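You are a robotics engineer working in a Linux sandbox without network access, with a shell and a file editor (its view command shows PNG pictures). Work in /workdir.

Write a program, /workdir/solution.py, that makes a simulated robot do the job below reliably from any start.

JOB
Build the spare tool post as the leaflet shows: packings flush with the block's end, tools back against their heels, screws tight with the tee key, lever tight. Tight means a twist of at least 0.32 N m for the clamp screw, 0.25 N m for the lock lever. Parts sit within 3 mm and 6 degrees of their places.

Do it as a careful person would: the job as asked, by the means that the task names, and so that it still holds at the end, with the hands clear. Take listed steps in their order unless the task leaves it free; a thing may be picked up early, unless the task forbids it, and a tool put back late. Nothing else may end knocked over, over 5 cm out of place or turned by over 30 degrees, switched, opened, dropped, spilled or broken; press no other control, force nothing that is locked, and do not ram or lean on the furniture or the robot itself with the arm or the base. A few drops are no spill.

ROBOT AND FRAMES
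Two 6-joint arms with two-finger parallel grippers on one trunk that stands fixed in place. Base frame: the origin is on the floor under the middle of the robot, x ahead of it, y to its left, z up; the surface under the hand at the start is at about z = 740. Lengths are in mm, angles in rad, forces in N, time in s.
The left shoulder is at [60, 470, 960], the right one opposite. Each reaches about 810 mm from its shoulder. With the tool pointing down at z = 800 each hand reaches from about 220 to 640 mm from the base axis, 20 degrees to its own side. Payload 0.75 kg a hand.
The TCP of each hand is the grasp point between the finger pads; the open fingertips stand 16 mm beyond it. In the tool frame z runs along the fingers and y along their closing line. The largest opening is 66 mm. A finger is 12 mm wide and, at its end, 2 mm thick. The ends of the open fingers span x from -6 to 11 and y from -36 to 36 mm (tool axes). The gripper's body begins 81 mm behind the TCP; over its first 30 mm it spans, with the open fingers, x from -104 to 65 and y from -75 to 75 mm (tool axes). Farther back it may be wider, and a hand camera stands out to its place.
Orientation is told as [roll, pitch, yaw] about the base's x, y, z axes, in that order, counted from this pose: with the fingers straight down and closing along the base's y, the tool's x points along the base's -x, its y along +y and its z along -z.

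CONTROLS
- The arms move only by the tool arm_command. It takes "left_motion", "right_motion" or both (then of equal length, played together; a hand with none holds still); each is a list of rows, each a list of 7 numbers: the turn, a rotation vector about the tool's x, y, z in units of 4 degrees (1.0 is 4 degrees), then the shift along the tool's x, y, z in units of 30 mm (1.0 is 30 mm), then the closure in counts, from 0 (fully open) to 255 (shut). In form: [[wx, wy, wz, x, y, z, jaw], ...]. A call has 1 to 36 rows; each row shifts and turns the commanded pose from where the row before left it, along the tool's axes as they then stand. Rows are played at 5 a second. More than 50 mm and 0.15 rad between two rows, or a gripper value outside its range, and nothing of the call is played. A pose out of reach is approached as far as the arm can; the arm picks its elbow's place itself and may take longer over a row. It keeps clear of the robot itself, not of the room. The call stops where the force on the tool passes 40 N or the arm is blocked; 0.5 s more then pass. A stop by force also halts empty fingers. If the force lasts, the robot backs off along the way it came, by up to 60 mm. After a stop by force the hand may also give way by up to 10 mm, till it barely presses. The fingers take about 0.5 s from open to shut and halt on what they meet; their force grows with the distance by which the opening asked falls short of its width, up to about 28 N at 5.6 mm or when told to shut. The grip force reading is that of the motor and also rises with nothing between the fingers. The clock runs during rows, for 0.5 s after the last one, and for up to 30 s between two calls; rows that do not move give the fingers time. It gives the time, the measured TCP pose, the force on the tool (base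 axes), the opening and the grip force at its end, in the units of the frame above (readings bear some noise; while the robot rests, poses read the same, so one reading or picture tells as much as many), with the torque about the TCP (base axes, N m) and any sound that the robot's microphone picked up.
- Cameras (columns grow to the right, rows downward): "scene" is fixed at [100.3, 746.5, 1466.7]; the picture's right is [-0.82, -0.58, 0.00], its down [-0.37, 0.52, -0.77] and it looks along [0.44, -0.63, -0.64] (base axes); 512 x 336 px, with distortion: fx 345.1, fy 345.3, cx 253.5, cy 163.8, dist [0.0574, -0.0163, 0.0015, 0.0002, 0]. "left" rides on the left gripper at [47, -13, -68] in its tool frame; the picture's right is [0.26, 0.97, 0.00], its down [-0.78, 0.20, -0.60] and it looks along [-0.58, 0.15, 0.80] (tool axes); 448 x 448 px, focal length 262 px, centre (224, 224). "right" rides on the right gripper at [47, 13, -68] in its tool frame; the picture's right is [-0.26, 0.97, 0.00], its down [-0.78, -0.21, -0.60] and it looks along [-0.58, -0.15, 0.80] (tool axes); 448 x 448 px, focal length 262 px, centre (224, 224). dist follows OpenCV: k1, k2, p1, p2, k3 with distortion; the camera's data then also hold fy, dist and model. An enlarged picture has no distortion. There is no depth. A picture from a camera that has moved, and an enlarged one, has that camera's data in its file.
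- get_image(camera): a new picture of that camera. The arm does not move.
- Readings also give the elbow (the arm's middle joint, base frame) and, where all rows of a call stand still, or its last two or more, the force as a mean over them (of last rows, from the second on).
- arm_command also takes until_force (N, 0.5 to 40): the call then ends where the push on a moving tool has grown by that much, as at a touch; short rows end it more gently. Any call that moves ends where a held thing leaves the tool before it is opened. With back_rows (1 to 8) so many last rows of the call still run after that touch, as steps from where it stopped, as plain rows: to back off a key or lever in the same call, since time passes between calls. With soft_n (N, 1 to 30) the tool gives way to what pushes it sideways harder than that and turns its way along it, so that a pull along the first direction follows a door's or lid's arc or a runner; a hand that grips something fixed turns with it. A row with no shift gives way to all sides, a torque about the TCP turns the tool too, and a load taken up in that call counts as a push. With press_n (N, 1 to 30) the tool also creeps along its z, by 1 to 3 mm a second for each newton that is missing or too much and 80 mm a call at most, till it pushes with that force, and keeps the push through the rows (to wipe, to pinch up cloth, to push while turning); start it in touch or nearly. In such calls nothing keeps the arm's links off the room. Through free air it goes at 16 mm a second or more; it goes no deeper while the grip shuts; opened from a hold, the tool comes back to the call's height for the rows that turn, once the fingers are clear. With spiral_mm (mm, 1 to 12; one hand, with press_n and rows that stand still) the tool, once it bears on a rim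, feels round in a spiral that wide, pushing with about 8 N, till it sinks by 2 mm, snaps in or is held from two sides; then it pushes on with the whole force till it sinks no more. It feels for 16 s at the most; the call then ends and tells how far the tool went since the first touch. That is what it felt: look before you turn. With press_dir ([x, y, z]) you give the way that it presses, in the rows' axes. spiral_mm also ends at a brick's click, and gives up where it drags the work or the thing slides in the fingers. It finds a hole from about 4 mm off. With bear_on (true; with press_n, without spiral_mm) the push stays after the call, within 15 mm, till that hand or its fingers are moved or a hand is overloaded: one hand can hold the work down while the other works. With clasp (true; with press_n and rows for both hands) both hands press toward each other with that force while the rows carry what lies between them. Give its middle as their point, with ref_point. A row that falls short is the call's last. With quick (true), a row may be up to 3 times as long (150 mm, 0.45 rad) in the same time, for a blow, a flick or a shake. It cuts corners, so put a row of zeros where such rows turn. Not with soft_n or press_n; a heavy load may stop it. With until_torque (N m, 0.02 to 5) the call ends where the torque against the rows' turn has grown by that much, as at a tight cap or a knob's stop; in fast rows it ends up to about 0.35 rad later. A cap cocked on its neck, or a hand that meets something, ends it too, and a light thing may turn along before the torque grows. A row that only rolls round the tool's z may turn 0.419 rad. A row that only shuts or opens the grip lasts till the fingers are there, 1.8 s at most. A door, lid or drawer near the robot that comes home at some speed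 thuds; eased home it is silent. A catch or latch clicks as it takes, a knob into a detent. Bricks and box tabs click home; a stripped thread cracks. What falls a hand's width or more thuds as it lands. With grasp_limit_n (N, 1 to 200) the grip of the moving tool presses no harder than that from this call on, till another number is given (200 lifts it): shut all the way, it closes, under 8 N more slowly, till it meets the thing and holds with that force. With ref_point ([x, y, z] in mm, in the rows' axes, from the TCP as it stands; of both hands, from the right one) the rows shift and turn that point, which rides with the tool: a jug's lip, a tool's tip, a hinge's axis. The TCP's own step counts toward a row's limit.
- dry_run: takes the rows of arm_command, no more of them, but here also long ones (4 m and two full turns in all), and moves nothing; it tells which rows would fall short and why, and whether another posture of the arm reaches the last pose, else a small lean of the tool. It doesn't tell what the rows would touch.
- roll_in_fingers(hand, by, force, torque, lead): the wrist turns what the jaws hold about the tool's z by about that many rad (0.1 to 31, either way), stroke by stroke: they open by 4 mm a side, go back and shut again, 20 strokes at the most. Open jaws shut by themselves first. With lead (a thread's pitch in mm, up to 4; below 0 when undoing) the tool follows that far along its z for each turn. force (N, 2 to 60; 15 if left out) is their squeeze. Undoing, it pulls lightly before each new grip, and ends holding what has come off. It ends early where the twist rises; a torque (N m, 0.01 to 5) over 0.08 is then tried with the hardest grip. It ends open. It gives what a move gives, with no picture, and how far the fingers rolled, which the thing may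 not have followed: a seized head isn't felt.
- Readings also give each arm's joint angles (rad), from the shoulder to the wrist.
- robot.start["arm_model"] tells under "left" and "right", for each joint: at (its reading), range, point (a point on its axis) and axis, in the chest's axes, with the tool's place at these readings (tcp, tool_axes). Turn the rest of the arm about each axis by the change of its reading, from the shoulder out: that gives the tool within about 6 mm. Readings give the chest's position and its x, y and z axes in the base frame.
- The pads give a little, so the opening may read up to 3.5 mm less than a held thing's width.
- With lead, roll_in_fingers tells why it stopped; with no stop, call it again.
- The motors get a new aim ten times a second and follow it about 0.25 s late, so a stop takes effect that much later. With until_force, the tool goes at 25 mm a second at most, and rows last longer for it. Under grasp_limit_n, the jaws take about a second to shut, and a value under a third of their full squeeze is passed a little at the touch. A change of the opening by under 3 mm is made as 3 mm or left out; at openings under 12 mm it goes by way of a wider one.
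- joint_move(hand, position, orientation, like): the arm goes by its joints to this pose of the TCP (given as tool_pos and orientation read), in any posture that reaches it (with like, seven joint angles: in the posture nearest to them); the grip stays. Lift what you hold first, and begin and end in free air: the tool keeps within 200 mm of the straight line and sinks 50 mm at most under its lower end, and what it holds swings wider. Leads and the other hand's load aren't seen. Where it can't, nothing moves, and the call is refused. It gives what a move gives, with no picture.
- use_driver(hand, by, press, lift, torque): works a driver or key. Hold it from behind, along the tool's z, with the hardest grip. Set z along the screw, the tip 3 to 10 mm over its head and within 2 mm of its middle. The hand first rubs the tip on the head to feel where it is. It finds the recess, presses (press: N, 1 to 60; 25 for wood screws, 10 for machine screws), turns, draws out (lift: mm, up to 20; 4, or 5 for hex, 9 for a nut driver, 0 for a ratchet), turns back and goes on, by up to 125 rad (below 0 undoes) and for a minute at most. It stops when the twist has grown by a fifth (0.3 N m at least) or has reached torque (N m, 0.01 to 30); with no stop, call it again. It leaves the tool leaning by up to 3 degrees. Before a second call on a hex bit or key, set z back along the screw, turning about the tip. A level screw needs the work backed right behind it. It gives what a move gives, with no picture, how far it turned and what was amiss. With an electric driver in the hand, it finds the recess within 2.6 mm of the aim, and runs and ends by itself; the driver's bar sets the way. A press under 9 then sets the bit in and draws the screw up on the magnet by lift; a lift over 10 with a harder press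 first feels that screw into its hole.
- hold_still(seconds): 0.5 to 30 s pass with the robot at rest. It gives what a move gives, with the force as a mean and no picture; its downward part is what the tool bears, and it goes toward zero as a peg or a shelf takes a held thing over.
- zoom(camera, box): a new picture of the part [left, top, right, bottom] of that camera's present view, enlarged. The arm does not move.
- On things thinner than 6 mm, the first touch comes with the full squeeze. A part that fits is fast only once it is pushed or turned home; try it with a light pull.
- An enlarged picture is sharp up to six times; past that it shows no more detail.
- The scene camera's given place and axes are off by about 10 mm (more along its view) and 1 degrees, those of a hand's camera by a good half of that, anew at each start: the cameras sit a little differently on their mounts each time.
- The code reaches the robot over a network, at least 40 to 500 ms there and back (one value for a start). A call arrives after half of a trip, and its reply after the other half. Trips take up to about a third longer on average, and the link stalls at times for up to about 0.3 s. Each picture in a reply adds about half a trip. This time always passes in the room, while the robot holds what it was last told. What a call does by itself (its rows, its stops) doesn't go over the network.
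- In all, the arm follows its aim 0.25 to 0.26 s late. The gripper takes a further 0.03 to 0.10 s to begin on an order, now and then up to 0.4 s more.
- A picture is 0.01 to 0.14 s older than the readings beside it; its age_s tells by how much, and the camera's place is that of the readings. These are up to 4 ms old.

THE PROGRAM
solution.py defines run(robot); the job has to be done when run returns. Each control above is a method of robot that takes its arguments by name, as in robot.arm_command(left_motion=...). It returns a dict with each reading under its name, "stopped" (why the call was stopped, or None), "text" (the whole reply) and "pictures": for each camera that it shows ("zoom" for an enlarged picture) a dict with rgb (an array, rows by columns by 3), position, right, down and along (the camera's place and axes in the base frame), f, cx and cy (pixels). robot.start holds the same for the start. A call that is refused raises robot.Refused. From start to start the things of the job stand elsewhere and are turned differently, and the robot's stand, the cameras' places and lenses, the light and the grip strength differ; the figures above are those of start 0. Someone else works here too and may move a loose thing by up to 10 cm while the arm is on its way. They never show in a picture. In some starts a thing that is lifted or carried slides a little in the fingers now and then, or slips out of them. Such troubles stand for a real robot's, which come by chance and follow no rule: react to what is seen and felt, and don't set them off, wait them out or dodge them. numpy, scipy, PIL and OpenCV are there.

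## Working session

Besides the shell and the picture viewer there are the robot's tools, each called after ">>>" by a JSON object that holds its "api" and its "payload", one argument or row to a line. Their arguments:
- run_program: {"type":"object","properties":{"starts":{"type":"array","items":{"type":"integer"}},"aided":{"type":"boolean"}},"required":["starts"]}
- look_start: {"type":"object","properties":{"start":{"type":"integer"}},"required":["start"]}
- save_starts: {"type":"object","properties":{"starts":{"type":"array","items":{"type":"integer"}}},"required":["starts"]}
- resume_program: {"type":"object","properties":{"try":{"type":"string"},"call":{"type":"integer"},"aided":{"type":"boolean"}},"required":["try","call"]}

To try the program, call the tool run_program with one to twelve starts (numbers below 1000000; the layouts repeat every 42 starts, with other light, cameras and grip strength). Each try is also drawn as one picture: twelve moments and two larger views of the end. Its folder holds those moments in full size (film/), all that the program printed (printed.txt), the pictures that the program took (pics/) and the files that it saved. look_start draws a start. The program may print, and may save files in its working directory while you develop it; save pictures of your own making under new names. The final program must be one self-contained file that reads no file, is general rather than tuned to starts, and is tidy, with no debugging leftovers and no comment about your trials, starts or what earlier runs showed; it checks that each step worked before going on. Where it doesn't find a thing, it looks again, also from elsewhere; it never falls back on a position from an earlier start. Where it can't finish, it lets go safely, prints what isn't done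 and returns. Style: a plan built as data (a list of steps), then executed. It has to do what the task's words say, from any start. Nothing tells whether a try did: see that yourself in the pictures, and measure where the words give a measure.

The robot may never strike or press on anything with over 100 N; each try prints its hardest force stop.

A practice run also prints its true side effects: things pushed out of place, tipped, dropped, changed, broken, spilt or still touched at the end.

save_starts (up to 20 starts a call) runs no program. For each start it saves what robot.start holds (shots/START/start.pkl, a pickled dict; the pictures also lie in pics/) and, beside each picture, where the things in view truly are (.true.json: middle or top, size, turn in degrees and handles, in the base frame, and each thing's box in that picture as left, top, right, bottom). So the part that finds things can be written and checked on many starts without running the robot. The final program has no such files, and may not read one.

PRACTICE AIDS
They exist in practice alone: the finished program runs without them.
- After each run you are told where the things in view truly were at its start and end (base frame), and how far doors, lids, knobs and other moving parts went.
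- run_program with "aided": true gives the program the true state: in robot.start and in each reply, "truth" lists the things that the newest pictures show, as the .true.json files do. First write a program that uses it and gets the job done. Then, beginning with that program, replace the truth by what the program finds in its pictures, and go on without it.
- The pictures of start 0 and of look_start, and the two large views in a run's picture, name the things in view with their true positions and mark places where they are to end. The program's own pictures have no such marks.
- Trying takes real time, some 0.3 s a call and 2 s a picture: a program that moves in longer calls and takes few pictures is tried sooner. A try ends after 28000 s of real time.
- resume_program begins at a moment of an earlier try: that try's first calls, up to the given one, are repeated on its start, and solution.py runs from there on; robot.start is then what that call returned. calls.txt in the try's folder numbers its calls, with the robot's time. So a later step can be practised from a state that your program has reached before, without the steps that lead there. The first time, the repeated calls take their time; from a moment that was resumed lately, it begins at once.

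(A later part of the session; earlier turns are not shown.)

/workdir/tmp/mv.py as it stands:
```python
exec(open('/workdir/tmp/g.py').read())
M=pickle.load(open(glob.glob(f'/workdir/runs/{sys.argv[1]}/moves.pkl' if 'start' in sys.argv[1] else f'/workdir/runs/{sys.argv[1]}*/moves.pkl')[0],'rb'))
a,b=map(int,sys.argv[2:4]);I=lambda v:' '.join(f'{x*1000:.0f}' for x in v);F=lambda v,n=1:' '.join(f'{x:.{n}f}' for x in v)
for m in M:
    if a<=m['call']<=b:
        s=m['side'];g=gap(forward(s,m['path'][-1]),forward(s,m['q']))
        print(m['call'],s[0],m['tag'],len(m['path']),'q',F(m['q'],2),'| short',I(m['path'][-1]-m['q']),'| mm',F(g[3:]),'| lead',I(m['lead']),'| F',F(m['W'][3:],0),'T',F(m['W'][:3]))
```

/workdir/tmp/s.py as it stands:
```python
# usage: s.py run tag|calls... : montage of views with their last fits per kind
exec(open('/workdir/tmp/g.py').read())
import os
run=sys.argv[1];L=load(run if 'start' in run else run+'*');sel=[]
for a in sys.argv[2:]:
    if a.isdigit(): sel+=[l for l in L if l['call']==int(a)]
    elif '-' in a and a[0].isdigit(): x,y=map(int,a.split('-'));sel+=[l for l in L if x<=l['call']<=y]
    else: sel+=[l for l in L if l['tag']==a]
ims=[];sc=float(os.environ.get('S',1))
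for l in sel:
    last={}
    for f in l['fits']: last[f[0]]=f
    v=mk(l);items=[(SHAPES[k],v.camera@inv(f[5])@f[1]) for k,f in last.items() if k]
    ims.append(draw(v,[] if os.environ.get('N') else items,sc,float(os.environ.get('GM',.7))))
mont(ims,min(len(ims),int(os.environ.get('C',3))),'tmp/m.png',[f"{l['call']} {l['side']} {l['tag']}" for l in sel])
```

```bash
cd /workdir; grep -vE "^  File|^    |^Trace|look" runs/068_start27/log.txt | cut -c1-200 | sed 's/np.float64//g'; python tmp/mv.py 068_start27 178 300 | cut -c1-170
```

```text
 184   418s ##### put the ring on
 188   426s   gauge [[('slide', (0.77), 470), ('ring', (0.22), 244), ('ring', (0.14), 182), ('ring', (0.13), 193), ('ring', (0.13), 202), ('ring', np.
 197   452s   take ring right skew 0 moved (rot [-0.51  0.1  -0.46] mm [-0.57 -0.77  0.55]) opening 53.0 of 54 tilt 37 score 0.78
 201   458s   gauge [[('slide', (0.78), 316), ('ring', (0.73), 359)], [('slide', (0.79), 72), ('ring', (0.73), 359)]]
 203   462s    lined ring [-0.23  0.33 -0.29] [-0.71  0.43 -6.07] left [ 0.28 -0.26 -0.78]
 204   464s    entry [1.27 0.52 1.13] [-0.9, -2.9, -3.4]
 205   466s    entry [-0.55 -0.1   0.56] [-1.0, -1.3, -3.4]
 209   470s   gauge [[('slide', (0.82), 368), ('ring', (0.69), 331)], [('slide', (0.77), 162), ('ring', (0.69), 331)]]
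 209   470s    lined ring [ 0.13 -0.31  0.17] [-0.28 -0.28 -0.52] left [-0.28 -0.28 -0.52]
 210   474s    entry [-2.51 -0.31 -8.77] [-1.3, -0.9, 6.9]
 211   478s    entry [-1.07 -0.67 -8.28] [-2.8, -6.1, 0.9]
 212   482s    entry [ 0.92 -1.47 -6.41] [-5.4, -4.8, 1.0]
 213   486s    entry [ 1.1  -2.08 -5.94] [-1.7, 2.4, 3.3]
 214   488s    entry [ -2.61  -0.05 -11.44] [-5.9, -8.3, 8.7]
 217   490s   gauge [[('slide', (0.84), 314), ('ring', (0.22), 321), ('ring', (0.18), 337), ('ring', (0.63), 353)], [('slide', (0.77), 140), ('ring', 
 221   498s    lined ring [ -0.03 -21.13  -0.07] [1.07 0.12 7.86] left [-0.1   0.23  0.21]
 224   500s   gauge [[('slide', (0.82), 367), ('ring', (0.69), 335)], [('slide', (0.78), 118), ('ring', (0.69), 335)]]
 227   505s    lined ring [-0.27 -0.78 -0.78] [-0.09  2.41  0.36] left [ 0.16 -0.13 -0.61]
 228   508s    entry [ -1.41  -1.27 -11.88] [-2.9, -2.8, 7.3]
 229   512s    entry [ -1.08  -1.69 -11.38] [-6.5, -2.9, 8.3]
 230   516s    entry [ -0.27  -2.09 -11.45] [-6.0, -4.4, 7.7]
 231   521s    entry [  1.25  -3.35 -11.11] [-6.8, -7.4, 7.1]
 232   525s    entry [  1.06  -3.7  -10.94] [-10.3, -7.5, 8.2]
 234   525s   gauge [[('slide', (0.8), 339), ('ring', (0.69), 203)], [('slide', (0.76), 126), ('ring', (0.69), 203)]]
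 236   529s    lined ring [-0.48 -0.07  0.41] [-1.98 -1.78  2.69] left [0.44 0.29 0.23]
 237   531s    entry [ -1.29   0.11 -11.1 ] [-7.2, -8.8, 8.5]
 238   536s    entry [ -1.28  -0.56 -10.63] [-7.1, -9.2, 6.2]
 239   540s    entry [-0.12 -0.17 -9.26] [-7.9, -5.7, 7.5]
 240   544s    entry [ 2.78 -0.53 -4.45] [-8.7, -8.6, 4.2]
 241   546s    entry [ -0.75   1.42 -10.03] [-9.9, -8.9, 6.2]
 241   546s    TROUBLE Traceback (most recent call last):
<run_path>.Trouble: the ring does not go on

 244   553s    !! arm_command stopped in row 5 (right hand): the force on the tool passed its limit at 45 N (the readings are from after the stop); the commanded pose is now the measured one
 245   554s    TROUBLE Traceback (most recent call last):
<run_path>.Stop: the right arm was stopped: stopped in row 5 (right hand): the force on the tool passed its limit at 45 N (the readings are from after the stop); the commanded pose is now the measured

 247   556s    !! arm_command stopped in row 4 (right hand): the force on the tool passed its limit at 40 N (the readings are from after the stop); the commanded pose is now the measured one
 248   557s    TROUBLE Traceback (most recent call last):
<run_path>.Stop: the right arm was stopped: stopped in row 4 (right hand): the force on the tool passed its limit at 40 N (the readings are from after the stop); the commanded pose is now the measured

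 260   592s   inspect ring True [465.5 -371.3 741.5 | -0.0 -0.2 41.3] (rot [  3.71 -19.92  10.44] mm [ 2.25  2.54 -8.43])
 271   616s   take ring right skew 0 moved (rot [-0.49  0.07 -0.48] mm [1.39 0.4  1.01]) opening 53.2 of 54 tilt 22 score 0.89
 275   626s   gauge [[('slide', (0.77), 345), ('ring', (0.75), 343)], [('slide', (0.81), 158), ('ring', (0.75), 343)]]
 277   630s    lined ring [-0.65  0.4   0.62] [ 0.36 -0.76 -8.99] left [ 0.04  0.01 -0.66]
 278   632s    entry [ 0.02 -0.38  0.42] [-4.2, -4.2, -3.6]
 279   634s    entry [-0.07 -0.32 -0.14] [-6.4, -5.9, -3.1]
 284   639s   gauge [[('slide', (0.77), 358), ('ring', (0.7), 348)], [('slide', (0.71), 189), ('ring', (0.7), 348)]]
 285   641s    lined ring [-0.19 -0.1  -0.39] [ 0.41 -0.35 -3.62] left [-0.05  0.56 -0.58]
 286   644s    entry [-1.14 -2.87 -9.34] [-6.3, -4.3, 3.9]
 287   648s    entry [ 0.03 -3.47 -8.77] [-8.2, -6.0, 1.1]
 288   653s    entry [ 1.55 -3.73 -6.97] [-7.0, -6.7, -1.5]
 289   657s    entry [ 2.38 -4.81 -6.65] [-3.6, 0.9, -0.4]
 290   661s    entry [ 3.57 -5.56 -6.54] [-6.3, -0.8, 0.3]
 292   661s   gauge [[('slide', (0.72), 246), ('ring', (0.2), 344), ('ring', (0.22), 352), ('ring', (0.71), 340)], [('slide', (0.68), 169), ('ring', n
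 294   666s    lined ring [ 20.39 -11.02   0.74] [0.76 0.94 6.71] left [-0.47  0.18 -0.54]
 296   666s   gauge [[('slide', (0.77), 331), ('ring', (0.74), 354)], [('slide', (0.76), 92), ('ring', (0.74), 354)]]
 301   674s    lined ring [ 0.66 -0.34  3.94] [-0.32  0.52 -1.09] left [-0.54 -0.74 -1.28]
 303   674s   gauge [[('slide', (0.74), 343), ('ring', (0.73), 357)], [('slide', (0.75), 95), ('ring', (0.73), 357)]]
 308   683s    lined ring [0.73 0.35 1.91] [-0.52 -1.16 -1.34] left [-0.17 -0.17 -0.62]
 309   685s    entry [ -0.82  -2.4  -10.04] [-5.4, -2.6, 5.1]
 310   690s    entry [ 0.94 -1.94 -6.25] [-6.3, -4.4, 5.0]
 311   694s    entry [ 2.27 -2.24 -6.16] [-4.7, 0.1, -0.5]
 312   698s    entry [ 2.95 -3.84 -4.89] [-2.9, -1.1, 2.2]
 313   700s    entry [ -0.35  -1.83 -10.26] [-4.8, -5.3, 4.5]
 316   704s   gauge [[('slide', (0.81), 239), ('ring', (0.31), 361), ('ring', (0.31), 361), ('ring', (0.77), 351)], [('slide', (0.69), 157), ('ring', 
 321   713s    lined ring [12.46 -4.82 -0.91] [0.77 0.73 9.46] left [-0.22  0.34 -0.15]
 323   713s   gauge [[('slide', (0.75), 361), ('ring', (0.76), 365)], [('slide', (0.8), 96), ('ring', (0.76), 365)]]
 324   715s    lined ring [-0.67  0.21  0.5 ] [-0.48  0.53 -0.36] left [0.07 0.56 0.08]
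 325   718s    entry [ 0.13  0.11 -0.22] [2.2, -0.3, -2.9]
 326   720s    entry [ 0.6   0.36 -0.71] [0.3, 0.5, -1.8]
 330   725s   gauge [[('slide', (0.79), 147), ('ring', (0.7), 325)], [('slide', (0.54), 142), ('ring', (0.7), 325)]]
 330   725s    seated (rot [-5.67  2.67 -0.9 ] mm [-0.23 -0.73  2.99]) [-6.1, -7.6, 3.0]
 335   733s   gauge [[('slide', (0.66), 175), ('ring', (0.33), 451), ('ring', (0.6), 437)], [('slide', (0.6), 173), ('ring', (0.33), 451), ('ring', np
 335   733s    released (rot [ 0.19 -0.22 -0.19] mm [-0.75 -0.86  0.39]) ([460.0, -71.0, 798.0], -91.0, 0)
 335   733s == kept 4
 335   733s ##### put the block on
 339   741s   inspect block True [426.9 84.3 740.5 | -0.1 -0.1 177.5] (rot [ 0.07  0.46 -0.3 ] mm [-0.25 -0.03 -0.3 ])
 346   758s   take block left skew 0 moved (rot [-0.18 -0.17  0.35] mm [0.52 0.64 0.77]) opening 52.0 of 52 tilt 67 score 0.83
 351   771s   gauge [[('slide', (0.66), 26), ('block', (0.73), 512)], [('slide', (0.81), 47), ('block', (0.73), 512)]]
 354   776s    lined block [-0.6   0.14 -0.1 ] [ 0.72 -1.27 -5.87] left [0.04 0.3  0.19]
 355   778s    entry [ 0.98 -1.21  2.46] [2.6, -2.8, -8.5]
 356   780s    entry [-0.08  0.08 -1.09] [0.2, -0.6, -6.8]
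 360   786s   gauge [[('slide', (0.7), 97), ('block', (0.71), 518)], [('slide', (0.78), 116), ('block', (0.71), 518)]]
 362   790s    lined block [ 0.01 -0.07  0.47] [ 0.92 -0.05  1.2 ] left [ 0.38  0.38 -0.22]
 363   793s    entry [ 1.61 -0.26  1.17] [-5.7, 4.5, -6.9]
 364   795s    entry [ 0.99 -0.09  0.95] [2.2, -1.5, -7.5]
 368   800s   gauge [[('slide', (0.71), 69), ('block', (0.68), 700)], [('slide', (0.7), 111), ('block', (0.68), 700)]]
 368   800s    seated (rot [0.56 0.29 0.54] mm [-0.77 -0.52  1.11]) [4.9, -2.2, -7.6]
 372   805s   gauge [[('slide', (0.41), 277), ('block', (0.7), 732), ('block', (0.7), 732)], [('slide', (0.6), 157), ('block', (0.7), 732), ('block', 
 372   805s    released (rot [ 0.47 -0.01  0.34] mm [-0.48 -0.29  0.8 ]) ([460.0, -70.0, 823.0], -90.0, 0)
 372   805s == kept 5
 372   805s real 716 cpu 21
183 l  15 q 0.17 -0.17 1.90 0.00 1.41 0.09 | short -3 6 -2 3 0 -3 | mm 0.8 0.0 -1.3 | lead 0 0 0 0 0 0 | F 3 0 1 T 0.0 0.2 0.0
184 r  13 q 0.19 -0.17 1.90 -0.08 1.42 0.03 | short 1 4 -4 1 4 1 | mm 0.3 0.5 -0.0 | lead 0 0 0 0 0 0 | F -0 -0 -2 T 0.1 -0.2 0.0
185 r  12 q 0.79 0.23 1.70 -0.07 0.71 -0.01 | short -1 -3 14 -5 -8 4 | mm -1.2 -2.5 -2.8 | lead 0 1 -1 0 1 0 | F 3 4 0 T 0.0 -0.0 -0.0
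186 l gauge 16 q 0.94 0.35 1.61 -0.00 0.49 0.08 | short -3 1 -2 4 -1 -5 | mm 1.3 0.3 0.2 | lead -1 1 -0 1 0 -1 | F 0 -0 -1 T 0.2 0.1 -0.0
189 l take 16 q 0.17 -0.17 1.89 0.01 1.40 0.09 | short -2 0 -0 -4 5 1 | mm -0.7 1.4 -0.1 | lead -1 2 -1 1 -0 -2 | F 5 -1 2 T -0.0 0.1 -0.0
190 r take 10 q 0.87 0.60 1.27 -0.26 1.04 0.99 | short 4 1 -5 -1 -1 5 | mm -0.3 2.7 1.3 | lead 0 0 2 -1 -1 1 | F -4 -3 -2 T 0.1 -0.1 0.0
193 r take 5 q 0.86 0.68 1.25 -0.28 0.99 1.01 | short 0 1 1 1 -2 -0 | mm -0.2 0.4 -0.7 | lead 0 0 2 -1 -1 1 | F 2 3 -0 T -0.1 0.2 -0.1
194 r take 1 q 0.86 0.69 1.25 -0.27 0.98 1.01 | short 2 3 -3 -4 -1 3 | mm 0.3 0.8 -0.4 | lead 0 1 2 -1 -1 1 | F 1 1 -2 T 0.0 0.0 -0.0
196 r take 4 q 0.99 0.66 1.43 -0.83 0.85 1.47 | short -0 6 -11 6 9 -4 | mm 0.8 0.6 -0.0 | lead 0 1 1 -1 -2 2 | F 4 5 -3 T -0.1 -0.1 -0.1
197 r take 9 q 1.00 0.55 1.36 -0.74 0.98 1.32 | short -1 1 -2 0 -0 -2 | mm 0.7 -0.1 0.0 | lead 0 1 1 -1 -2 2 | F 3 6 -0 T -0.2 0.1 -0.2
198 r  1 q 0.99 0.56 1.38 -0.75 0.93 1.31 | short 2 6 -10 -1 6 -1 | mm 0.7 1.5 0.4 | lead 0 1 1 -1 -2 2 | F -2 -4 -3 T 0.2 -0.1 0.1
199 l gauge 17 q 0.51 0.60 1.24 1.02 1.11 -1.52 | short 2 5 -4 4 -2 -1 | mm 0.2 -1.9 -1.1 | lead -2 2 -1 0 1 -2 | F -4 2 -0 T 0.1 -0.1 0.1
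202 r  1 q 0.99 0.57 1.38 -0.75 0.94 1.32 | short -2 2 -1 1 -3 -4 | mm 0.7 -0.1 -1.0 | lead 1 3 -1 -2 -0 2 | F 2 2 -2 T -0.1 -0.0 0.0
203 r  1 q 0.99 0.57 1.38 -0.76 0.93 1.32 | short 0 3 -2 -2 2 0 | mm 0.3 -0.2 -0.8 | lead 0 3 -1 -2 -1 1 | F -0 2 -2 T 0.0 0.1 0.0
204 r  6 q 0.99 0.59 1.40 -0.77 0.91 1.35 | short -2 0 -3 1 -2 -1 | mm 1.2 0.4 1.1 | lead 0 4 -1 -2 -0 1 | F -1 -3 -3 T 0.1 -0.1 0.1
205 r  2 q 0.99 0.60 1.40 -0.78 0.89 1.36 | short 1 -2 2 -1 1 3 | mm -0.5 -0.1 0.6 | lead 0 4 -1 -2 -0 1 | F -1 -1 -3 T 0.2 -0.1 0.1
206 r  5 q 0.99 0.64 1.42 -0.82 0.85 1.41 | short 1 -4 3 1 -3 5 | mm -0.9 0.5 1.2 | lead 0 4 -1 -2 -0 1 | F 3 4 -1 T -0.1 -0.1 -0.1
207 l gauge 3 q 0.51 0.67 1.30 1.08 1.04 -1.65 | short 0 0 5 2 -2 -1 | mm -0.7 0.1 -1.3 | lead -1 3 -2 1 0 -2 | F 5 -2 -1 T -0.1 0.1 -0.1
210 r  6 q 0.99 0.66 1.43 -0.85 0.83 1.44 | short 1 9 12 -1 -16 13 | mm -2.4 -0.3 -8.8 | lead 0 4 -1 -2 -0 1 | F -1 -1 7 T -0.4 0.0 -0.1
211 r  14 q 0.99 0.65 1.44 -0.85 0.82 1.45 | short -0 14 2 -1 -7 6 | mm -0.9 -0.6 -8.3 | lead 0 4 -1 -2 -0 1 | F -3 -6 1 T 0.0 -0.0 0.1
212 r  14 q 0.99 0.65 1.44 -0.84 0.81 1.45 | short -2 12 0 -6 -4 2 | mm 0.9 -1.2 -6.4 | lead 0 4 -1 -2 -0 1 | F -5 -5 1 T 0.2 0.1 0.1
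213 r  14 q 0.99 0.66 1.44 -0.84 0.82 1.45 | short -3 9 5 -8 -8 1 | mm 1.1 -1.8 -5.9 | lead 0 4 -1 -2 -0 1 | F -2 2 3 T -0.2 0.2 -0.2
214 r  5 q 0.99 0.66 1.45 -0.86 0.81 1.46 | short 1 19 2 5 -8 10 | mm -2.3 -0.0 -11.5 | lead 0 4 -1 -2 -0 1 | F -6 -8 9 T 0.2 -0.0 0.1
215 l gauge 1 q 0.51 0.69 1.31 1.10 1.03 -1.68 | short -1 3 2 2 -1 1 | mm -0.1 0.3 -2.0 | lead -1 3 -1 2 0 -2 | F -0 0 -0 T -0.1 -0.0 0.1
218 r  4 q 1.09 0.68 1.61 -1.48 0.88 2.07 | short -1 -4 5 -6 -3 6 | mm -0.1 -0.3 0.8 | lead 0 4 -1 -2 -0 1 | F 0 -0 -2 T -0.1 -0.1 -0.0
219 r  1 q 1.09 0.68 1.61 -1.48 0.88 2.07 | short 0 0 0 1 -3 3 | mm -0.3 0.4 -0.6 | lead 0 3 -0 -3 -1 2 | F 0 -2 -2 T -0.1 -0.1 -0.1
220 r  1 q 1.09 0.68 1.61 -1.47 0.88 2.07 | short -0 0 0 -9 -1 3 | mm 0.5 0.6 0.5 | lead 0 3 -0 -3 -2 3 | F -0 1 -2 T 0.0 0.0 -0.1
221 r  1 q 1.09 0.68 1.61 -1.48 0.88 2.07 | short 0 0 -1 0 0 0 | mm 0.0 0.2 0.1 | lead 0 3 -0 -5 -2 3 | F 1 4 -3 T -0.1 -0.0 -0.2
222 l gauge 4 q 0.61 0.69 1.06 0.68 1.13 -1.24 | short 2 1 -18 2 9 4 | mm 0.2 -2.4 5.9 | lead -1 4 -0 2 -0 -2 | F 2 -1 -1 T 0.1 0.0 -0.0
225 r  1 q 1.09 0.69 1.59 -1.48 0.90 2.07 | short 0 3 -4 -4 1 3 | mm 0.6 0.9 0.1 | lead 0 3 -0 -5 -2 4 | F -0 -3 -2 T 0.1 0.1 0.2
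226 r  1 q 1.09 0.69 1.59 -1.49 0.89 2.08 | short -0 -0 -0 5 2 -3 | mm -0.2 -0.8 -0.3 | lead 0 4 -1 -6 -2 4 | F 1 2 -3 T 0.0 0.0 0.1
227 r  1 q 1.09 0.69 1.59 -1.48 0.89 2.07 | short 0 0 -0 1 1 4 | mm -0.1 -0.2 -0.3 | lead 0 4 -1 -5 -1 4 | F -0 -3 -2 T 0.1 0.1 0.2
228 r  6 q 1.10 0.71 1.59 -1.51 0.91 2.11 | short -1 20 -3 7 -6 3 | mm -1.0 -1.2 -11.9 | lead 0 4 -1 -5 -1 5 | F -3 -3 7 T -0.1 0.2 -0.0
229 r  15 q 1.09 0.71 1.58 -1.50 0.91 2.10 | short -3 16 7 -6 -12 12 | mm -0.9 -1.6 -11.5 | lead 0 4 -1 -5 -1 5 | F -6 -3 8 T -0.2 0.1 -0.2
230 r  15 q 1.09 0.71 1.58 -1.51 0.91 2.10 | short -4 18 0 4 -10 8 | mm 0.1 -2.0 -11.5 | lead 0 4 -1 -5 -1 5 | F -6 -4 8 T -0.1 0.0 0.0
231 r  15 q 1.09 0.71 1.59 -1.51 0.90 2.10 | short -7 19 -2 6 -8 6 | mm 1.7 -3.2 -11.1 | lead 0 4 -1 -5 -1 5 | F -7 -7 7 T -0.0 0.1 0.2
232 r  15 q 1.09 0.71 1.58 -1.51 0.90 2.10 | short -7 18 2 -1 -7 6 | mm 1.4 -3.5 -11.0 | lead 0 4 -1 -5 -1 5 | F -10 -8 8 T -0.1 0.2 0.1
235 r  1 q 1.09 0.70 1.59 -1.51 0.89 2.09 | short -0 -6 10 -7 2 9 | mm -0.4 -2.2 1.0 | lead 0 4 -1 -5 -1 5 | F 2 1 -2 T 0.1 0.2 0.2
236 r  1 q 1.09 0.70 1.59 -1.50 0.91 2.09 | short -1 0 -1 -2 -2 -4 | mm 0.3 0.3 0.0 | lead 0 2 2 -6 -0 7 | F -1 -2 -2 T 0.1 0.1 0.2
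237 r  5 q 1.09 0.71 1.60 -1.54 0.91 2.12 | short -1 18 -1 2 -13 13 | mm -1.0 0.0 -11.2 | lead 0 2 2 -7 -1 6 | F -7 -9 8 T -0.1 0.2 0.2
238 r  15 q 1.09 0.71 1.60 -1.54 0.90 2.13 | short -1 17 1 -2 -10 11 | mm -1.1 -0.5 -10.7 | lead 0 2 2 -7 -1 6 | F -7 -9 6 T -0.1 0.1 0.2
239 r  15 q 1.09 0.71 1.60 -1.54 0.90 2.13 | short -3 16 -0 -5 -11 9 | mm -0.0 -0.1 -9.4 | lead 0 2 2 -7 -1 6 | F -8 -6 8 T -0.1 0.3 0.1
240 r  15 q 1.09 0.72 1.60 -1.54 0.89 2.13 | short -5 13 -7 -7 -3 6 | mm 2.8 -0.4 -4.5 | lead 0 2 2 -7 -1 6 | F -9 -9 4 T -0.1 -0.0 0.0
241 r  4 q 1.09 0.72 1.60 -1.55 0.91 2.15 | short -1 18 -7 6 -14 4 | mm -0.5 1.3 -10.1 | lead 0 2 2 -7 -1 6 | F -10 -9 6 T -0.2 -0.2 -0.2
243 r  12 q 0.99 0.56 1.38 -0.76 0.93 1.32 | short 3 -2 -2 5 3 -8 | mm -1.5 1.0 0.9 | lead 0 2 2 -7 -1 6 | F 5 4 -3 T 0.1 -0.0 0.0
245 r  14 q 0.99 0.52 1.47 -0.82 0.84 1.44 | short -475 -93 699 -541 -261 718 | mm 6.6 -299.6 -125.1 | lead 0 2 2 -7 -1 6 | F 0 1 -2 T 0.1 -0.0 -0.0
248 r  14 q 0.98 0.48 1.55 -0.90 0.77 1.55 | short -469 -56 673 -674 -211 856 | mm 6.8 -293.0 -128.7 | lead 0 0 0 0 0 0 | F -0 -1 -3 T 0.2 0.1 0.1
251 r  43 q 0.06 0.39 2.34 1.96 0.46 -2.36 | short 3 -2 1 12 -2 -4 | mm 0.6 0.6 0.9 | lead 0 0 0 0 0 0 | F 1 -0 -3 T 0.0 0.0 0.0
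252 r  5 q 0.06 0.50 2.32 2.13 0.52 -2.54 | short 1 -1 1 -0 -4 3 | mm -0.8 -0.2 -0.6 | lead 0 -1 0 0 0 0 | F 0 0 -1 T -0.1 0.1 0.0
254 r  6 q -0.00 0.34 2.43 1.98 0.51 -2.43 | short -1 -4 -1 -11 -1 12 | mm 0.2 -0.2 1.3 | lead 0 -1 0 0 0 0 | F 2 1 -3 T 0.1 -0.1 0.0
255 l  16 q 0.18 -0.17 1.90 0.01 1.41 0.10 | short -4 5 -9 -0 3 -8 | mm 1.9 1.0 1.2 | lead -1 4 -3 3 2 -1 | F 3 -0 1 T -0.0 0.0 0.0
256 r  19 q 0.19 -0.17 1.90 -0.08 1.42 0.03 | short -1 7 -3 3 2 -1 | mm 0.6 0.3 -1.1 | lead 0 -1 0 0 0 0 | F -1 -2 -2 T 0.1 -0.1 0.0
257 r inspect 7 q 0.25 0.31 1.77 -0.08 1.09 0.60 | short 3 -0 1 -0 -4 2 | mm 0.3 1.3 -0.2 | lead -0 1 -1 1 1 -0 | F 4 1 0 T -0.0 0.2 -0.0
259 r inspect 11 q 0.24 0.32 1.74 -0.08 1.09 -0.60 | short 2 -0 1 2 1 -2 | mm -0.8 1.1 -0.2 | lead 0 1 -1 1 -1 0 | F 4 -1 -0 T -0.0 0.2 -0.1
261 r take 12 q 0.03 0.52 1.81 0.41 0.96 -2.06 | short -0 0 -4 2 4 5 | mm 1.1 0.4 0.9 | lead 1 1 -0 1 -0 -0 | F -2 1 -2 T -0.1 -0.2 -0.1
264 r take 5 q 0.07 0.60 1.82 0.44 0.87 -2.06 | short -1 -2 -1 1 -2 3 | mm 1.2 -0.2 1.0 | lead 1 1 -1 1 0 1 | F 2 0 -1 T 0.0 0.1 0.0
265 r take 1 q 0.07 0.60 1.81 0.44 0.87 -2.06 | short 1 -0 1 1 -1 2 | mm -0.1 0.6 0.0 | lead 1 1 -1 1 0 2 | F -2 -1 -1 T -0.1 -0.3 -0.1
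266 r take 1 q 0.07 0.61 1.82 0.45 0.85 -2.07 | short 3 2 -3 0 2 -3 | mm 0.3 1.5 -0.1 | lead 1 1 -1 2 -0 2 | F -1 0 -0 T 0.0 0.3 0.0
267 r take 1 q 0.07 0.61 1.82 0.45 0.85 -2.07 | short -0 0 0 5 1 -9 | mm -0.1 0.8 0.2 | lead 1 1 -2 2 0 2 | F -3 0 -2 T -0.1 -0.2 -0.0
268 r take 1 q 0.08 0.61 1.82 0.46 0.85 -2.07 | short -2 0 0 -6 1 0 | mm -0.4 -1.4 -0.4 | lead 1 1 -2 3 1 -1 | F -1 -1 -1 T -0.0 -0.2 -0.1
269 r take 1 q 0.08 0.61 1.82 0.45 0.86 -2.07 | short 0 -0 1 -0 -3 3 | mm -0.1 -0.1 -0.3 | lead 1 1 -2 2 1 -0 | F -6 -0 -0 T -0.0 -0.2 -0.1
271 r take 6 q 0.08 0.51 1.81 0.41 0.95 -2.01 | short -1 0 3 -2 0 3 | mm -1.1 -0.6 -0.7 | lead 1 1 -2 1 0 0 | F 3 1 -2 T -0.1 -0.0 0.1
272 r  19 q 0.77 0.55 1.30 0.06 0.94 -0.36 | short -0 6 -2 0 2 3 | mm 0.0 -0.1 -2.8 | lead 1 1 -2 1 0 0 | F -1 -2 -2 T 0.1 -0.1 0.0
273 l gauge 15 q 0.59 0.38 1.61 1.11 0.76 -1.48 | short 2 3 -10 -1 4 3 | mm 0.2 -2.2 1.9 | lead -2 5 -5 2 3 -3 | F 0 1 -1 T 0.1 -0.0 -0.0
276 r  2 q 0.77 0.56 1.30 0.06 0.94 -0.37 | short -2 2 -1 2 -0 -5 | mm 0.7 -0.2 -0.5 | lead 1 2 -2 1 0 0 | F 2 2 -2 T -0.2 0.2 0.0
277 r  1 q 0.77 0.56 1.30 0.06 0.94 -0.37 | short -1 0 0 2 0 -0 | mm -0.0 -0.1 -0.1 | lead 1 3 -3 2 0 -1 | F -1 -3 -4 T 0.1 -0.1 -0.0
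278 r  6 q 0.77 0.58 1.32 0.06 0.90 -0.38 | short -2 -0 -1 4 3 -5 | mm 0.1 -0.4 0.4 | lead 1 3 -3 2 0 -1 | F -4 -4 -4 T 0.2 -0.1 -0.0
279 r  2 q 0.77 0.59 1.33 0.07 0.88 -0.38 | short -1 0 0 1 1 -3 | mm -0.1 -0.3 -0.1 | lead 1 3 -3 2 0 -1 | F -6 -6 -3 T 0.2 -0.2 0.0
280 r  5 q 0.77 0.62 1.36 0.08 0.82 -0.40 | short 0 0 4 -0 -5 3 | mm -0.1 -0.2 -1.2 | lead 1 3 -3 2 0 -1 | F -3 -4 -2 T 0.2 -0.2 -0.0
281 l gauge 4 q 0.68 0.16 2.08 1.57 0.41 -1.80 | short -2 -1 -5 -18 1 15 | mm 1.1 0.1 1.5 | lead -1 6 -8 2 4 -2 | F -1 0 -2 T 0.0 0.0 0.2
285 r  1 q 0.77 0.63 1.35 0.07 0.82 -0.40 | short 0 0 3 3 -7 -2 | mm -0.1 0.5 -0.7 | lead 1 3 -3 2 0 -1 | F -5 -4 -3 T 0.1 -0.1 -0.0
286 r  6 q 0.77 0.64 1.37 0.08 0.79 -0.40 | short -2 12 9 -1 -8 -0 | mm -1.1 -2.7 -9.2 | lead 1 3 -3 3 -1 -2 | F -6 -4 4 T 0.1 0.0 -0.0
287 r  15 q 0.77 0.64 1.37 0.09 0.79 -0.41 | short -2 12 7 -9 -7 8 | mm 0.1 -3.2 -8.6 | lead 1 3 -3 3 -1 -2 | F -8 -6 1 T 0.1 -0.1 -0.0
288 r  15 q 0.77 0.64 1.37 0.09 0.79 -0.41 | short -4 10 5 -8 -7 2 | mm 1.5 -3.5 -6.8 | lead 1 3 -3 3 -1 -2 | F -7 -7 -2 T 0.2 -0.1 0.0
289 r  14 q 0.77 0.65 1.36 0.09 0.79 -0.42 | short -6 8 8 -9 -10 4 | mm 2.3 -4.6 -6.5 | lead 1 3 -3 3 -1 -2 | F -4 1 -0 T -0.1 0.2 0.0
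290 r  14 q 0.77 0.65 1.36 0.09 0.79 -0.41 | short -9 10 4 -6 -6 -0 | mm 3.5 -5.3 -6.4 | lead 1 3 -3 3 -1 -2 | F -6 -1 0 T 0.1 -0.0 -0.1
293 r  5 q 0.71 0.52 1.74 1.04 0.31 -1.37 | short -2 1 6 18 2 -16 | mm -1.1 -1.3 -2.3 | lead 1 3 -3 3 -1 -2 | F 0 1 -2 T 0.0 -0.1 -0.1
294 r  1 q 0.71 0.52 1.74 1.02 0.31 -1.36 | short -0 -0 3 20 1 -21 | mm -0.6 0.0 -0.3 | lead 1 3 -1 6 -1 -5 | F -0 0 -2 T 0.1 0.1 0.0
297 r  1 q 0.70 0.53 1.72 1.00 0.35 -1.39 | short -2 -1 1 15 3 -10 | mm 0.1 -0.1 0.8 | lead 1 3 -0 9 -1 -8 | F -1 -0 -3 T -0.0 -0.1 -0.1
298 r  1 q 0.70 0.53 1.72 1.01 0.36 -1.39 | short -1 1 1 14 1 -17 | mm 0.0 0.1 -0.0 | lead 0 3 0 12 0 -10 | F -2 0 -2 T -0.1 -0.2 -0.1
299 r  1 q 0.70 0.53 1.72 1.01 0.36 -1.39 | short 0 0 0 -2 -0 -4 | mm -0.2 -0.2 -0.5 | lead -0 3 0 15 0 -13 | F -2 -2 -3 T 0.0 -0.1 -0.1
300 r  1 q 0.70 0.53 1.72 1.02 0.36 -1.41 | short 0 -0 3 -1 -3 2 | mm -0.2 -0.7 -0.9 | lead -0 3 0 15 0 -14 | F 2 2 -1 T -0.0 0.1 0.2
```

```bash
cd /workdir && for s in 20 21 22 23 24 25 26 27 28 29; do echo "== $s"; awk '/##### put the ring on/{f=1} /##### put the block on/{f=0} f' runs/065_start$s/log.txt | grep -E "lined|entry|seated|released|TROUBLE" | cut -c12-130; done; grep -h "released" runs/065_start27/log.txt | head -2; S=0.9 C=4 python tmp/s.py 068_start27 207-234
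```

```text
== 20
    TROUBLE Traceback (most recent call last):
    lined ring [ 0.6   0.85 -0.64] [-0.63 -2.56 -8.2 ] left [ 0.17 -0.26  0.32]
    entry [ 1.27 -0.83  1.38] [0.6, 0.8, -3.0]
    lined ring [-0.16 -0.47 -0.57] [ 1.77 -1.37  0.29] left [-0.07  0.15 -0.38]
    entry [ 0.08 -0.47 -3.02] [-3.3, 5.6, -2.8]
    seated (rot [-0.18  1.2   0.18] mm [-0.11  0.55  1.61]) [-0.5, 2.1, -3.2]
    released (rot [-0.2   0.41  0.26] mm [0.02 0.24 0.67]) None
== 21
    lined ring [-0.27  0.59 -0.15] [-1.62 -1.65 -4.7 ] left [-0.17 -0.48 -0.5 ]
    entry [-1.25 -0.8  -0.47] [-4.0, 5.2, -3.0]
    lined ring [-0.23  0.06  0.03] [-1.02  0.41 -2.95] left [-0.4   0.22 -0.27]
    entry [-0.59 -0.33 -0.71] [-0.9, 0.2, -1.9]
    seated (rot [-0.41  0.73  0.24] mm [1.02 0.62 0.86]) [2.9, -6.0, -1.8]
    released (rot [-0.33  0.26  0.69] mm [0.95 0.7  0.38]) None
== 22
    lined ring [ 0.23  0.14 -0.33] [ 0.82  0.93 -7.37] left [-0.03 -0.44  0.18]
    entry [ 1.03 -0.54  2.16] [-1.0, 0.2, -3.0]
    lined ring [-0.31 -0.25  0.39] [ 0.6   0.02 -2.69] left [-0.28  0.19  0.06]
    entry [ 1.27 -0.67  0.97] [-2.6, 0.9, -3.6]
    seated (rot [ 0.43  0.02 -0.27] mm [-0.28 -0.24  0.91]) [-1.6, 1.2, -2.8]
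    released (rot [-0.13 -0.51  1.05] mm [-0.12 -0.29  0.24]) None
== 23
    lined ring [ 0.82 -0.45  0.31] [ 0.45  1.6  -7.58] left [-0.15  0.36 -0.65]
    entry [-0.36 -1.09 -1.23] [-5.7, 6.5, -3.8]
    lined ring [-3.07  0.79 -0.92] [-1.34 -0.43 -3.31] left [-0.12 -0.76  0.47]
    lined ring [1.4  0.53 0.43] [-0.28  0.63  0.14] left [-0.56 -0.1  -0.79]
    entry [ 1.09 -0.35  0.04] [-6.8, 6.9, -1.6]
    seated (rot [-0.39  0.72 -0.51] mm [0.09 0.59 1.26]) [2.5, -4.0, -1.6]
    released (rot [ 0.34 -0.46  0.1 ] mm [ 0.49 -0.32  0.61]) None
== 24
    lined ring [ 0.13 -0.36 -3.9 ] [ 1.15 -1.42 -4.79] left [ 0.47 -0.27  0.65]
    lined ring [-0.1   0.21 -0.62] [0.32 0.01 0.9 ] left [-0.33 -0.14 -0.56]
    entry [ 1.17 -0.02  0.9 ] [-1.5, 1.2, -3.0]
    lined ring [-0.56 -0.09  0.45] [ 0.49 -0.   -1.78] left [ 1.02 -0.77  0.15]
    entry [-0.26  0.49  0.43] [3.1, -2.4, -1.8]
    seated (rot [-0.45  0.02  0.25] mm [ 0.58 -1.21  0.64]) [1.6, -1.9, -2.0]
    released (rot [ 0.31 -0.13 -0.16] mm [ 1.09 -0.13 -0.08]) None
== 25
    lined ring [-0.44 -0.37  1.42] [ 1.07 -1.2  -3.38] left [ 0.1   0.22 -0.38]
    entry [ 0.38 -0.46  1.2 ] [0.0, 0.6, -1.8]
    lined ring [-0.01  0.15 -0.32] [ 0.67 -1.79  1.07] left [ 0.25 -0.16  0.12]
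    entry [0.27 0.2  2.4 ] [-0.1, -0.4, -3.7]
    seated (rot [-0.43 -0.15 -1.14] mm [ 0.22 -0.03  0.59]) [2.5, -8.3, -0.5]
    released (rot [ 0.11  0.37 -0.83] mm [ 0.75 -0.67  0.5 ]) None
== 26
    TROUBLE Traceback (most recent call last):
    lined ring [-0.78 -0.73 -0.24] [ -0.09  -0.33 -10.33] left [-0.4   0.07 -0.18]
    entry [-0.03 -0.81  0.12] [-2.7, 2.3, -2.8]
    lined ring [ 0.46  1.07 -0.12] [-1.05 -1.29 -2.03] left [ 0.16  0.24 -0.11]
    entry [0.41 0.48 0.39] [1.7, -2.4, -2.1]
    seated (rot [0.76 1.18 0.59] mm [-0.55 -0.28  5.08]) [-1.3, 1.9, 3.4]
    released (rot [-0.27 -0.2   2.28] mm [-1.06 -0.03  0.58]) None
== 27
    lined ring [-1.2   0.81  1.07] [-0.14 -0.65 -6.95] left [ 0.13 -0.22 -0.54]
    entry [ 0.04  0.39 -0.01] [-2.6, -3.1, -4.1]
    lined ring [-0.18 -0.    0.26] [ 0.59  0.23 -2.32] left [-0.1  -0.08 -0.16]
    entry [-1.04 -2.12 -8.78] [-5.4, -5.4, 5.5]
    entry [-1.09 -2.34 -8.49] [-7.1, -5.3, 3.0]
    entry [-0.34 -1.47 -6.62] [-7.3, -4.3, 1.9]
    TROUBLE Traceback (most recent call last):
    TROUBLE Traceback (most recent call last):
    TROUBLE Traceback (most recent call last):
    TROUBLE Traceback (most recent call last):
== 28
    lined ring [-0.14  0.08  0.33] [-1.78  0.71 -7.11] left [-0.23 -0.27  0.45]
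    entry [-1.29  0.01  0.6 ] [3.7, -5.0, -0.4]
    lined ring [ 0.04  0.07 -0.06] [-0.09  0.   -1.55] left [-0.04  0.35  0.38]
    entry [-0.03  0.   -0.32] [0.0, 0.6, -2.1]
    seated (rot [0.5  0.68 0.07] mm [-0.19 -0.8   1.61]) [3.5, -4.2, -1.8]
    released (rot [ 0.44 -0.4   0.68] mm [-0.17 -2.    0.88]) None
== 29
    TROUBLE Traceback (most recent call last):
    lined ring [ 0.04 -0.1  -0.04] [ 1.11  0.42 -5.68] left [-0.18 -0.12 -0.84]
    entry [-0.56  0.6  -1.58] [3.4, -4.6, -0.5]
    lined ring [ 0.07 -0.08  0.12] [-0.59  1.98 -3.19] left [ 0.42 -0.14 -0.54]
    entry [-0.45  0.62 -0.97] [-1.2, 1.2, -1.5]
    seated (rot [-1.01  1.77  0.46] mm [0.7  0.01 1.07]) [1.9, -3.6, 0.0]
    released (rot [-0.11  0.43  0.2 ] mm [ 0.63 -0.14  0.4 ]) None
 107   239s    released (rot [-0.04  0.15 -0.  ] mm [0.91 0.5  0.58]) None
```

View /workdir/tmp/m.png

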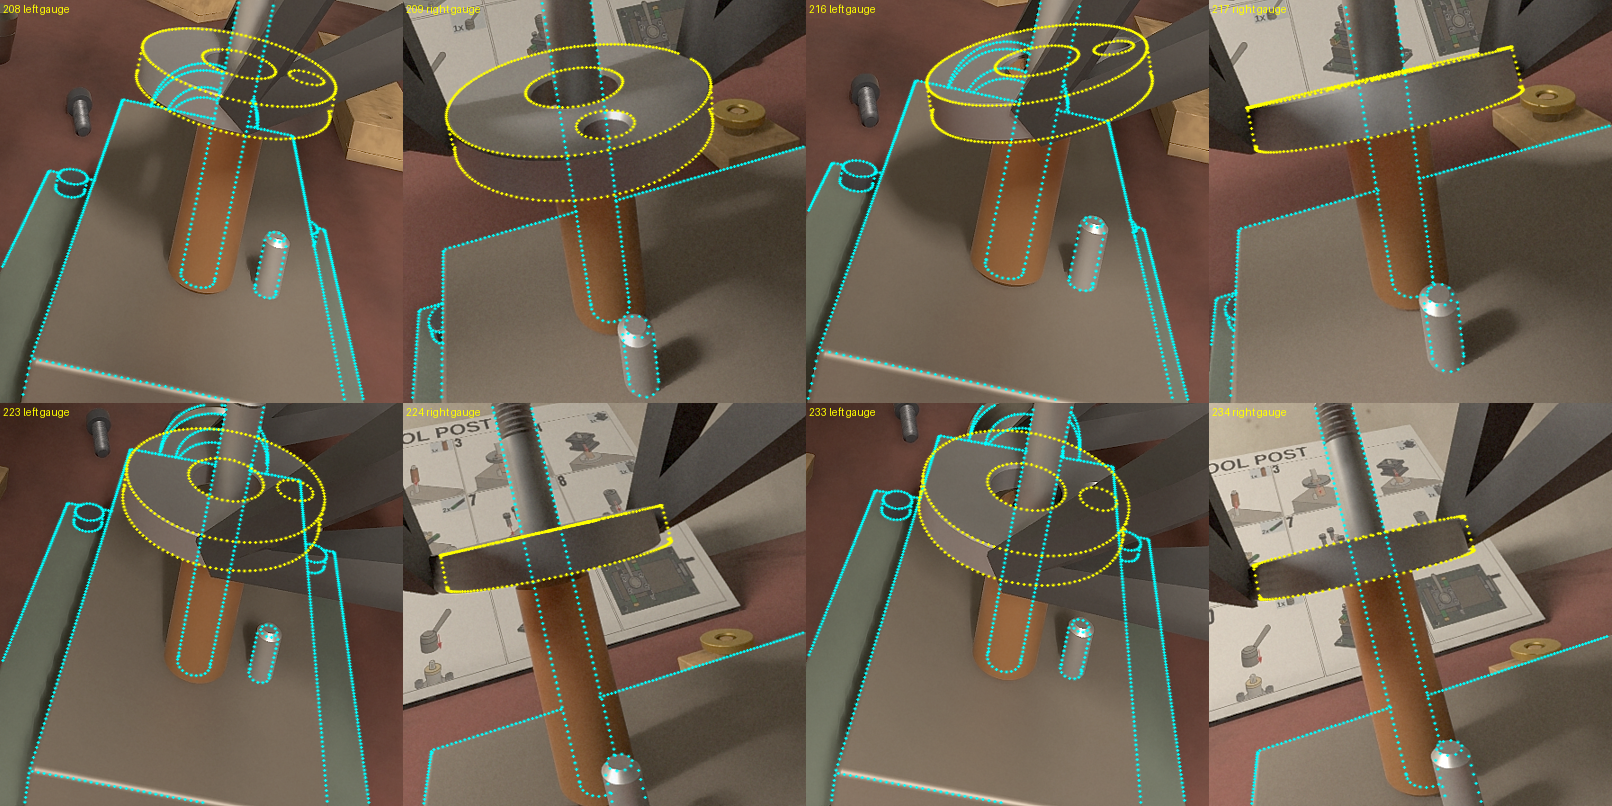

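```bash
cd /workdir && for s in 20 21 22 23 24 25 26 27 28 29; do grep -E "lined (sleeve|ring|block|collar|washer)|  entry" runs/065_start$s/log.txt | awk '{ if ($3=="lined") {k=$4; printf "\n%s", k} else {gsub(/\[|\]/," "); printf " (%s %s %s)", $4,$5,$6} }' | grep "(.*(" | sed "s/^/$s /"; done; echo; grep -c "  entry" runs/065_start*/log.txt | tr '\n' ' '; sed -n 12,30p src/3_parts.py; cat tmp/g.py; grep -n "def nudge" -A4 src/1_math.py
```

```text
21 sleeve (-2.36 1.29 -9.69) (-1.69 0.75 -0.09)
24 collar (-0.19 0.68 -7.65) (-0.46 0.87 0.13)
27 sleeve (-1.38 2.6 -10.27) (0.27 0.58 0.24)
27 ring (-1.04 -2.12 -8.78) (-1.09 -2.34 -8.49) (-0.34 -1.47 -6.62)
28 collar (-0.72 1.99 -9.43) (-0.57 1.53 -1.62)

runs/065_start20/log.txt:7 runs/065_start21/log.txt:8 runs/065_start22/log.txt:7 runs/065_start23/log.txt:7 runs/065_start24/log.txt:8 runs/065_start25/log.txt:7 runs/065_start26/log.txt:5 runs/065_start27/log.txt:6 runs/065_start28/log.txt:8 runs/065_start29/log.txt:7 BORED = 'sleeve', 'ring', 'block', 'collar', 'washer'


def slide_shape():
    s = Shape().box((-36, -108, -25), (36, 42, 0)).box((-29, -116.3, -46.1), (29, 47.4, -25))
    s.box((-62.2, -130.4, -SLIDE_HEIGHT), (62.2, 62.2, -46.1))
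    s.rod((0, 0, 0), (0, 0, STUD_TOP - 0.8), 4.76, rims=[0]).rim((0, 0, STUD_TOP), 4)
    s.rod(PIN, PIN + 14 * Z, 3, rims=[0]).rim(PIN + 15 * Z, 2.3)
    s.rod((0, -118.8, -13), (0, -130.8, -13), 17).rod((0, -130.8, -13), (0, -140, -13), 24.4)
    for x, y in itertools.product((-50.3, 50.3), (50.4, -118.8)):
        s.rod((x, y, -46.1), (x, y, -40.6), 6.2)
    return s.hull(list(itertools.product((-22, 22), (-140, -166), (-35, 9))))


def block_shape():
    s = Shape().box((-26, -28, 0), (26, 28, 9.7)).box((-26, -28, 31.3), (26, 28, 42))
    s.box((-26, -14.5, 9.7), (26, 14.5, 31.3), edges='xz').rim((0, 0, 42), 10.3)
    for hole in SCREW_HOLES:
        s.rim(hole, 4.7)
import sys,glob;sys.path.insert(0,'/workdir/tmp')
exec(''.join(open(f).read() for f in sorted(glob.glob('/workdir/src/[0-9]_*.py'))))
import pickle
from mont import mont
np.set_printoptions(precision=2,suppress=True,linewidth=200)
def P(T): return f"[{T[0,3]:.1f} {T[1,3]:.1f} {T[2,3]:.1f} | "+' '.join(f'{a:.1f}' for a in Rotation.from_matrix(T[:3,:3]).as_euler('xyz',degrees=True))+']'
def load(run):
    f=glob.glob(f'/workdir/runs/{run}/log.pkl')[0];L=pickle.load(open(f,'rb'))
    if L and 'at' in L[0]:
        b=np.memmap(f.replace('log.pkl','views.bin'),np.uint8,'r')
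        for l in L: l['png']=b[l['at'][0]:sum(l['at'])]
    return L
def mk(l,cam=None):
    v=View(dict(rgb=cv2.imdecode(l['png'],1),f=l['f'],cx=l['c'][0],cy=l['c'][1]),l['camera'] if cam is None else cam,[(finger_shape(round(l['opening'])),l['pose'])]);v.log=l;return v
def draw(view,items,scale=1.5,gamma=.7,flip=True):
    im=cv2.resize((255*(view.rgb/255)**gamma).astype(np.uint8),None,fx=scale,fy=scale,interpolation=cv2.INTER_CUBIC)
    for k,(sh,T) in enumerate(items):
        for u in view.outline(sh,T,5)[1]: cv2.circle(im,tuple(np.round(((u+.5)*scale-.5)*8).astype(int)),7,[(0,255,255),(255,255,0),(255,0,255),(0,255,0)][k%4],-1,cv2.LINE_AA,3)
    return np.ascontiguousarray(im[::-1,::-1]) if flip else im
_d=open('/workdir/src/dev.py').read()
exec('def restore'+_d.split('def restore')[1].split('def run')[0].replace("D.calls=s['call'];",""))
def state(run,name): return restore(None,pickle.load(open(glob.glob(f'/workdir/runs/{run}*/state_{name}.pkl')[0],'rb')))
112:def nudge(T, step):
113-    """Turns a pose about its own origin and shifts it, both in base axes."""
114-    return pose(twist(step) @ T, T[:3, 3] + step[3:])
115-
116-
```

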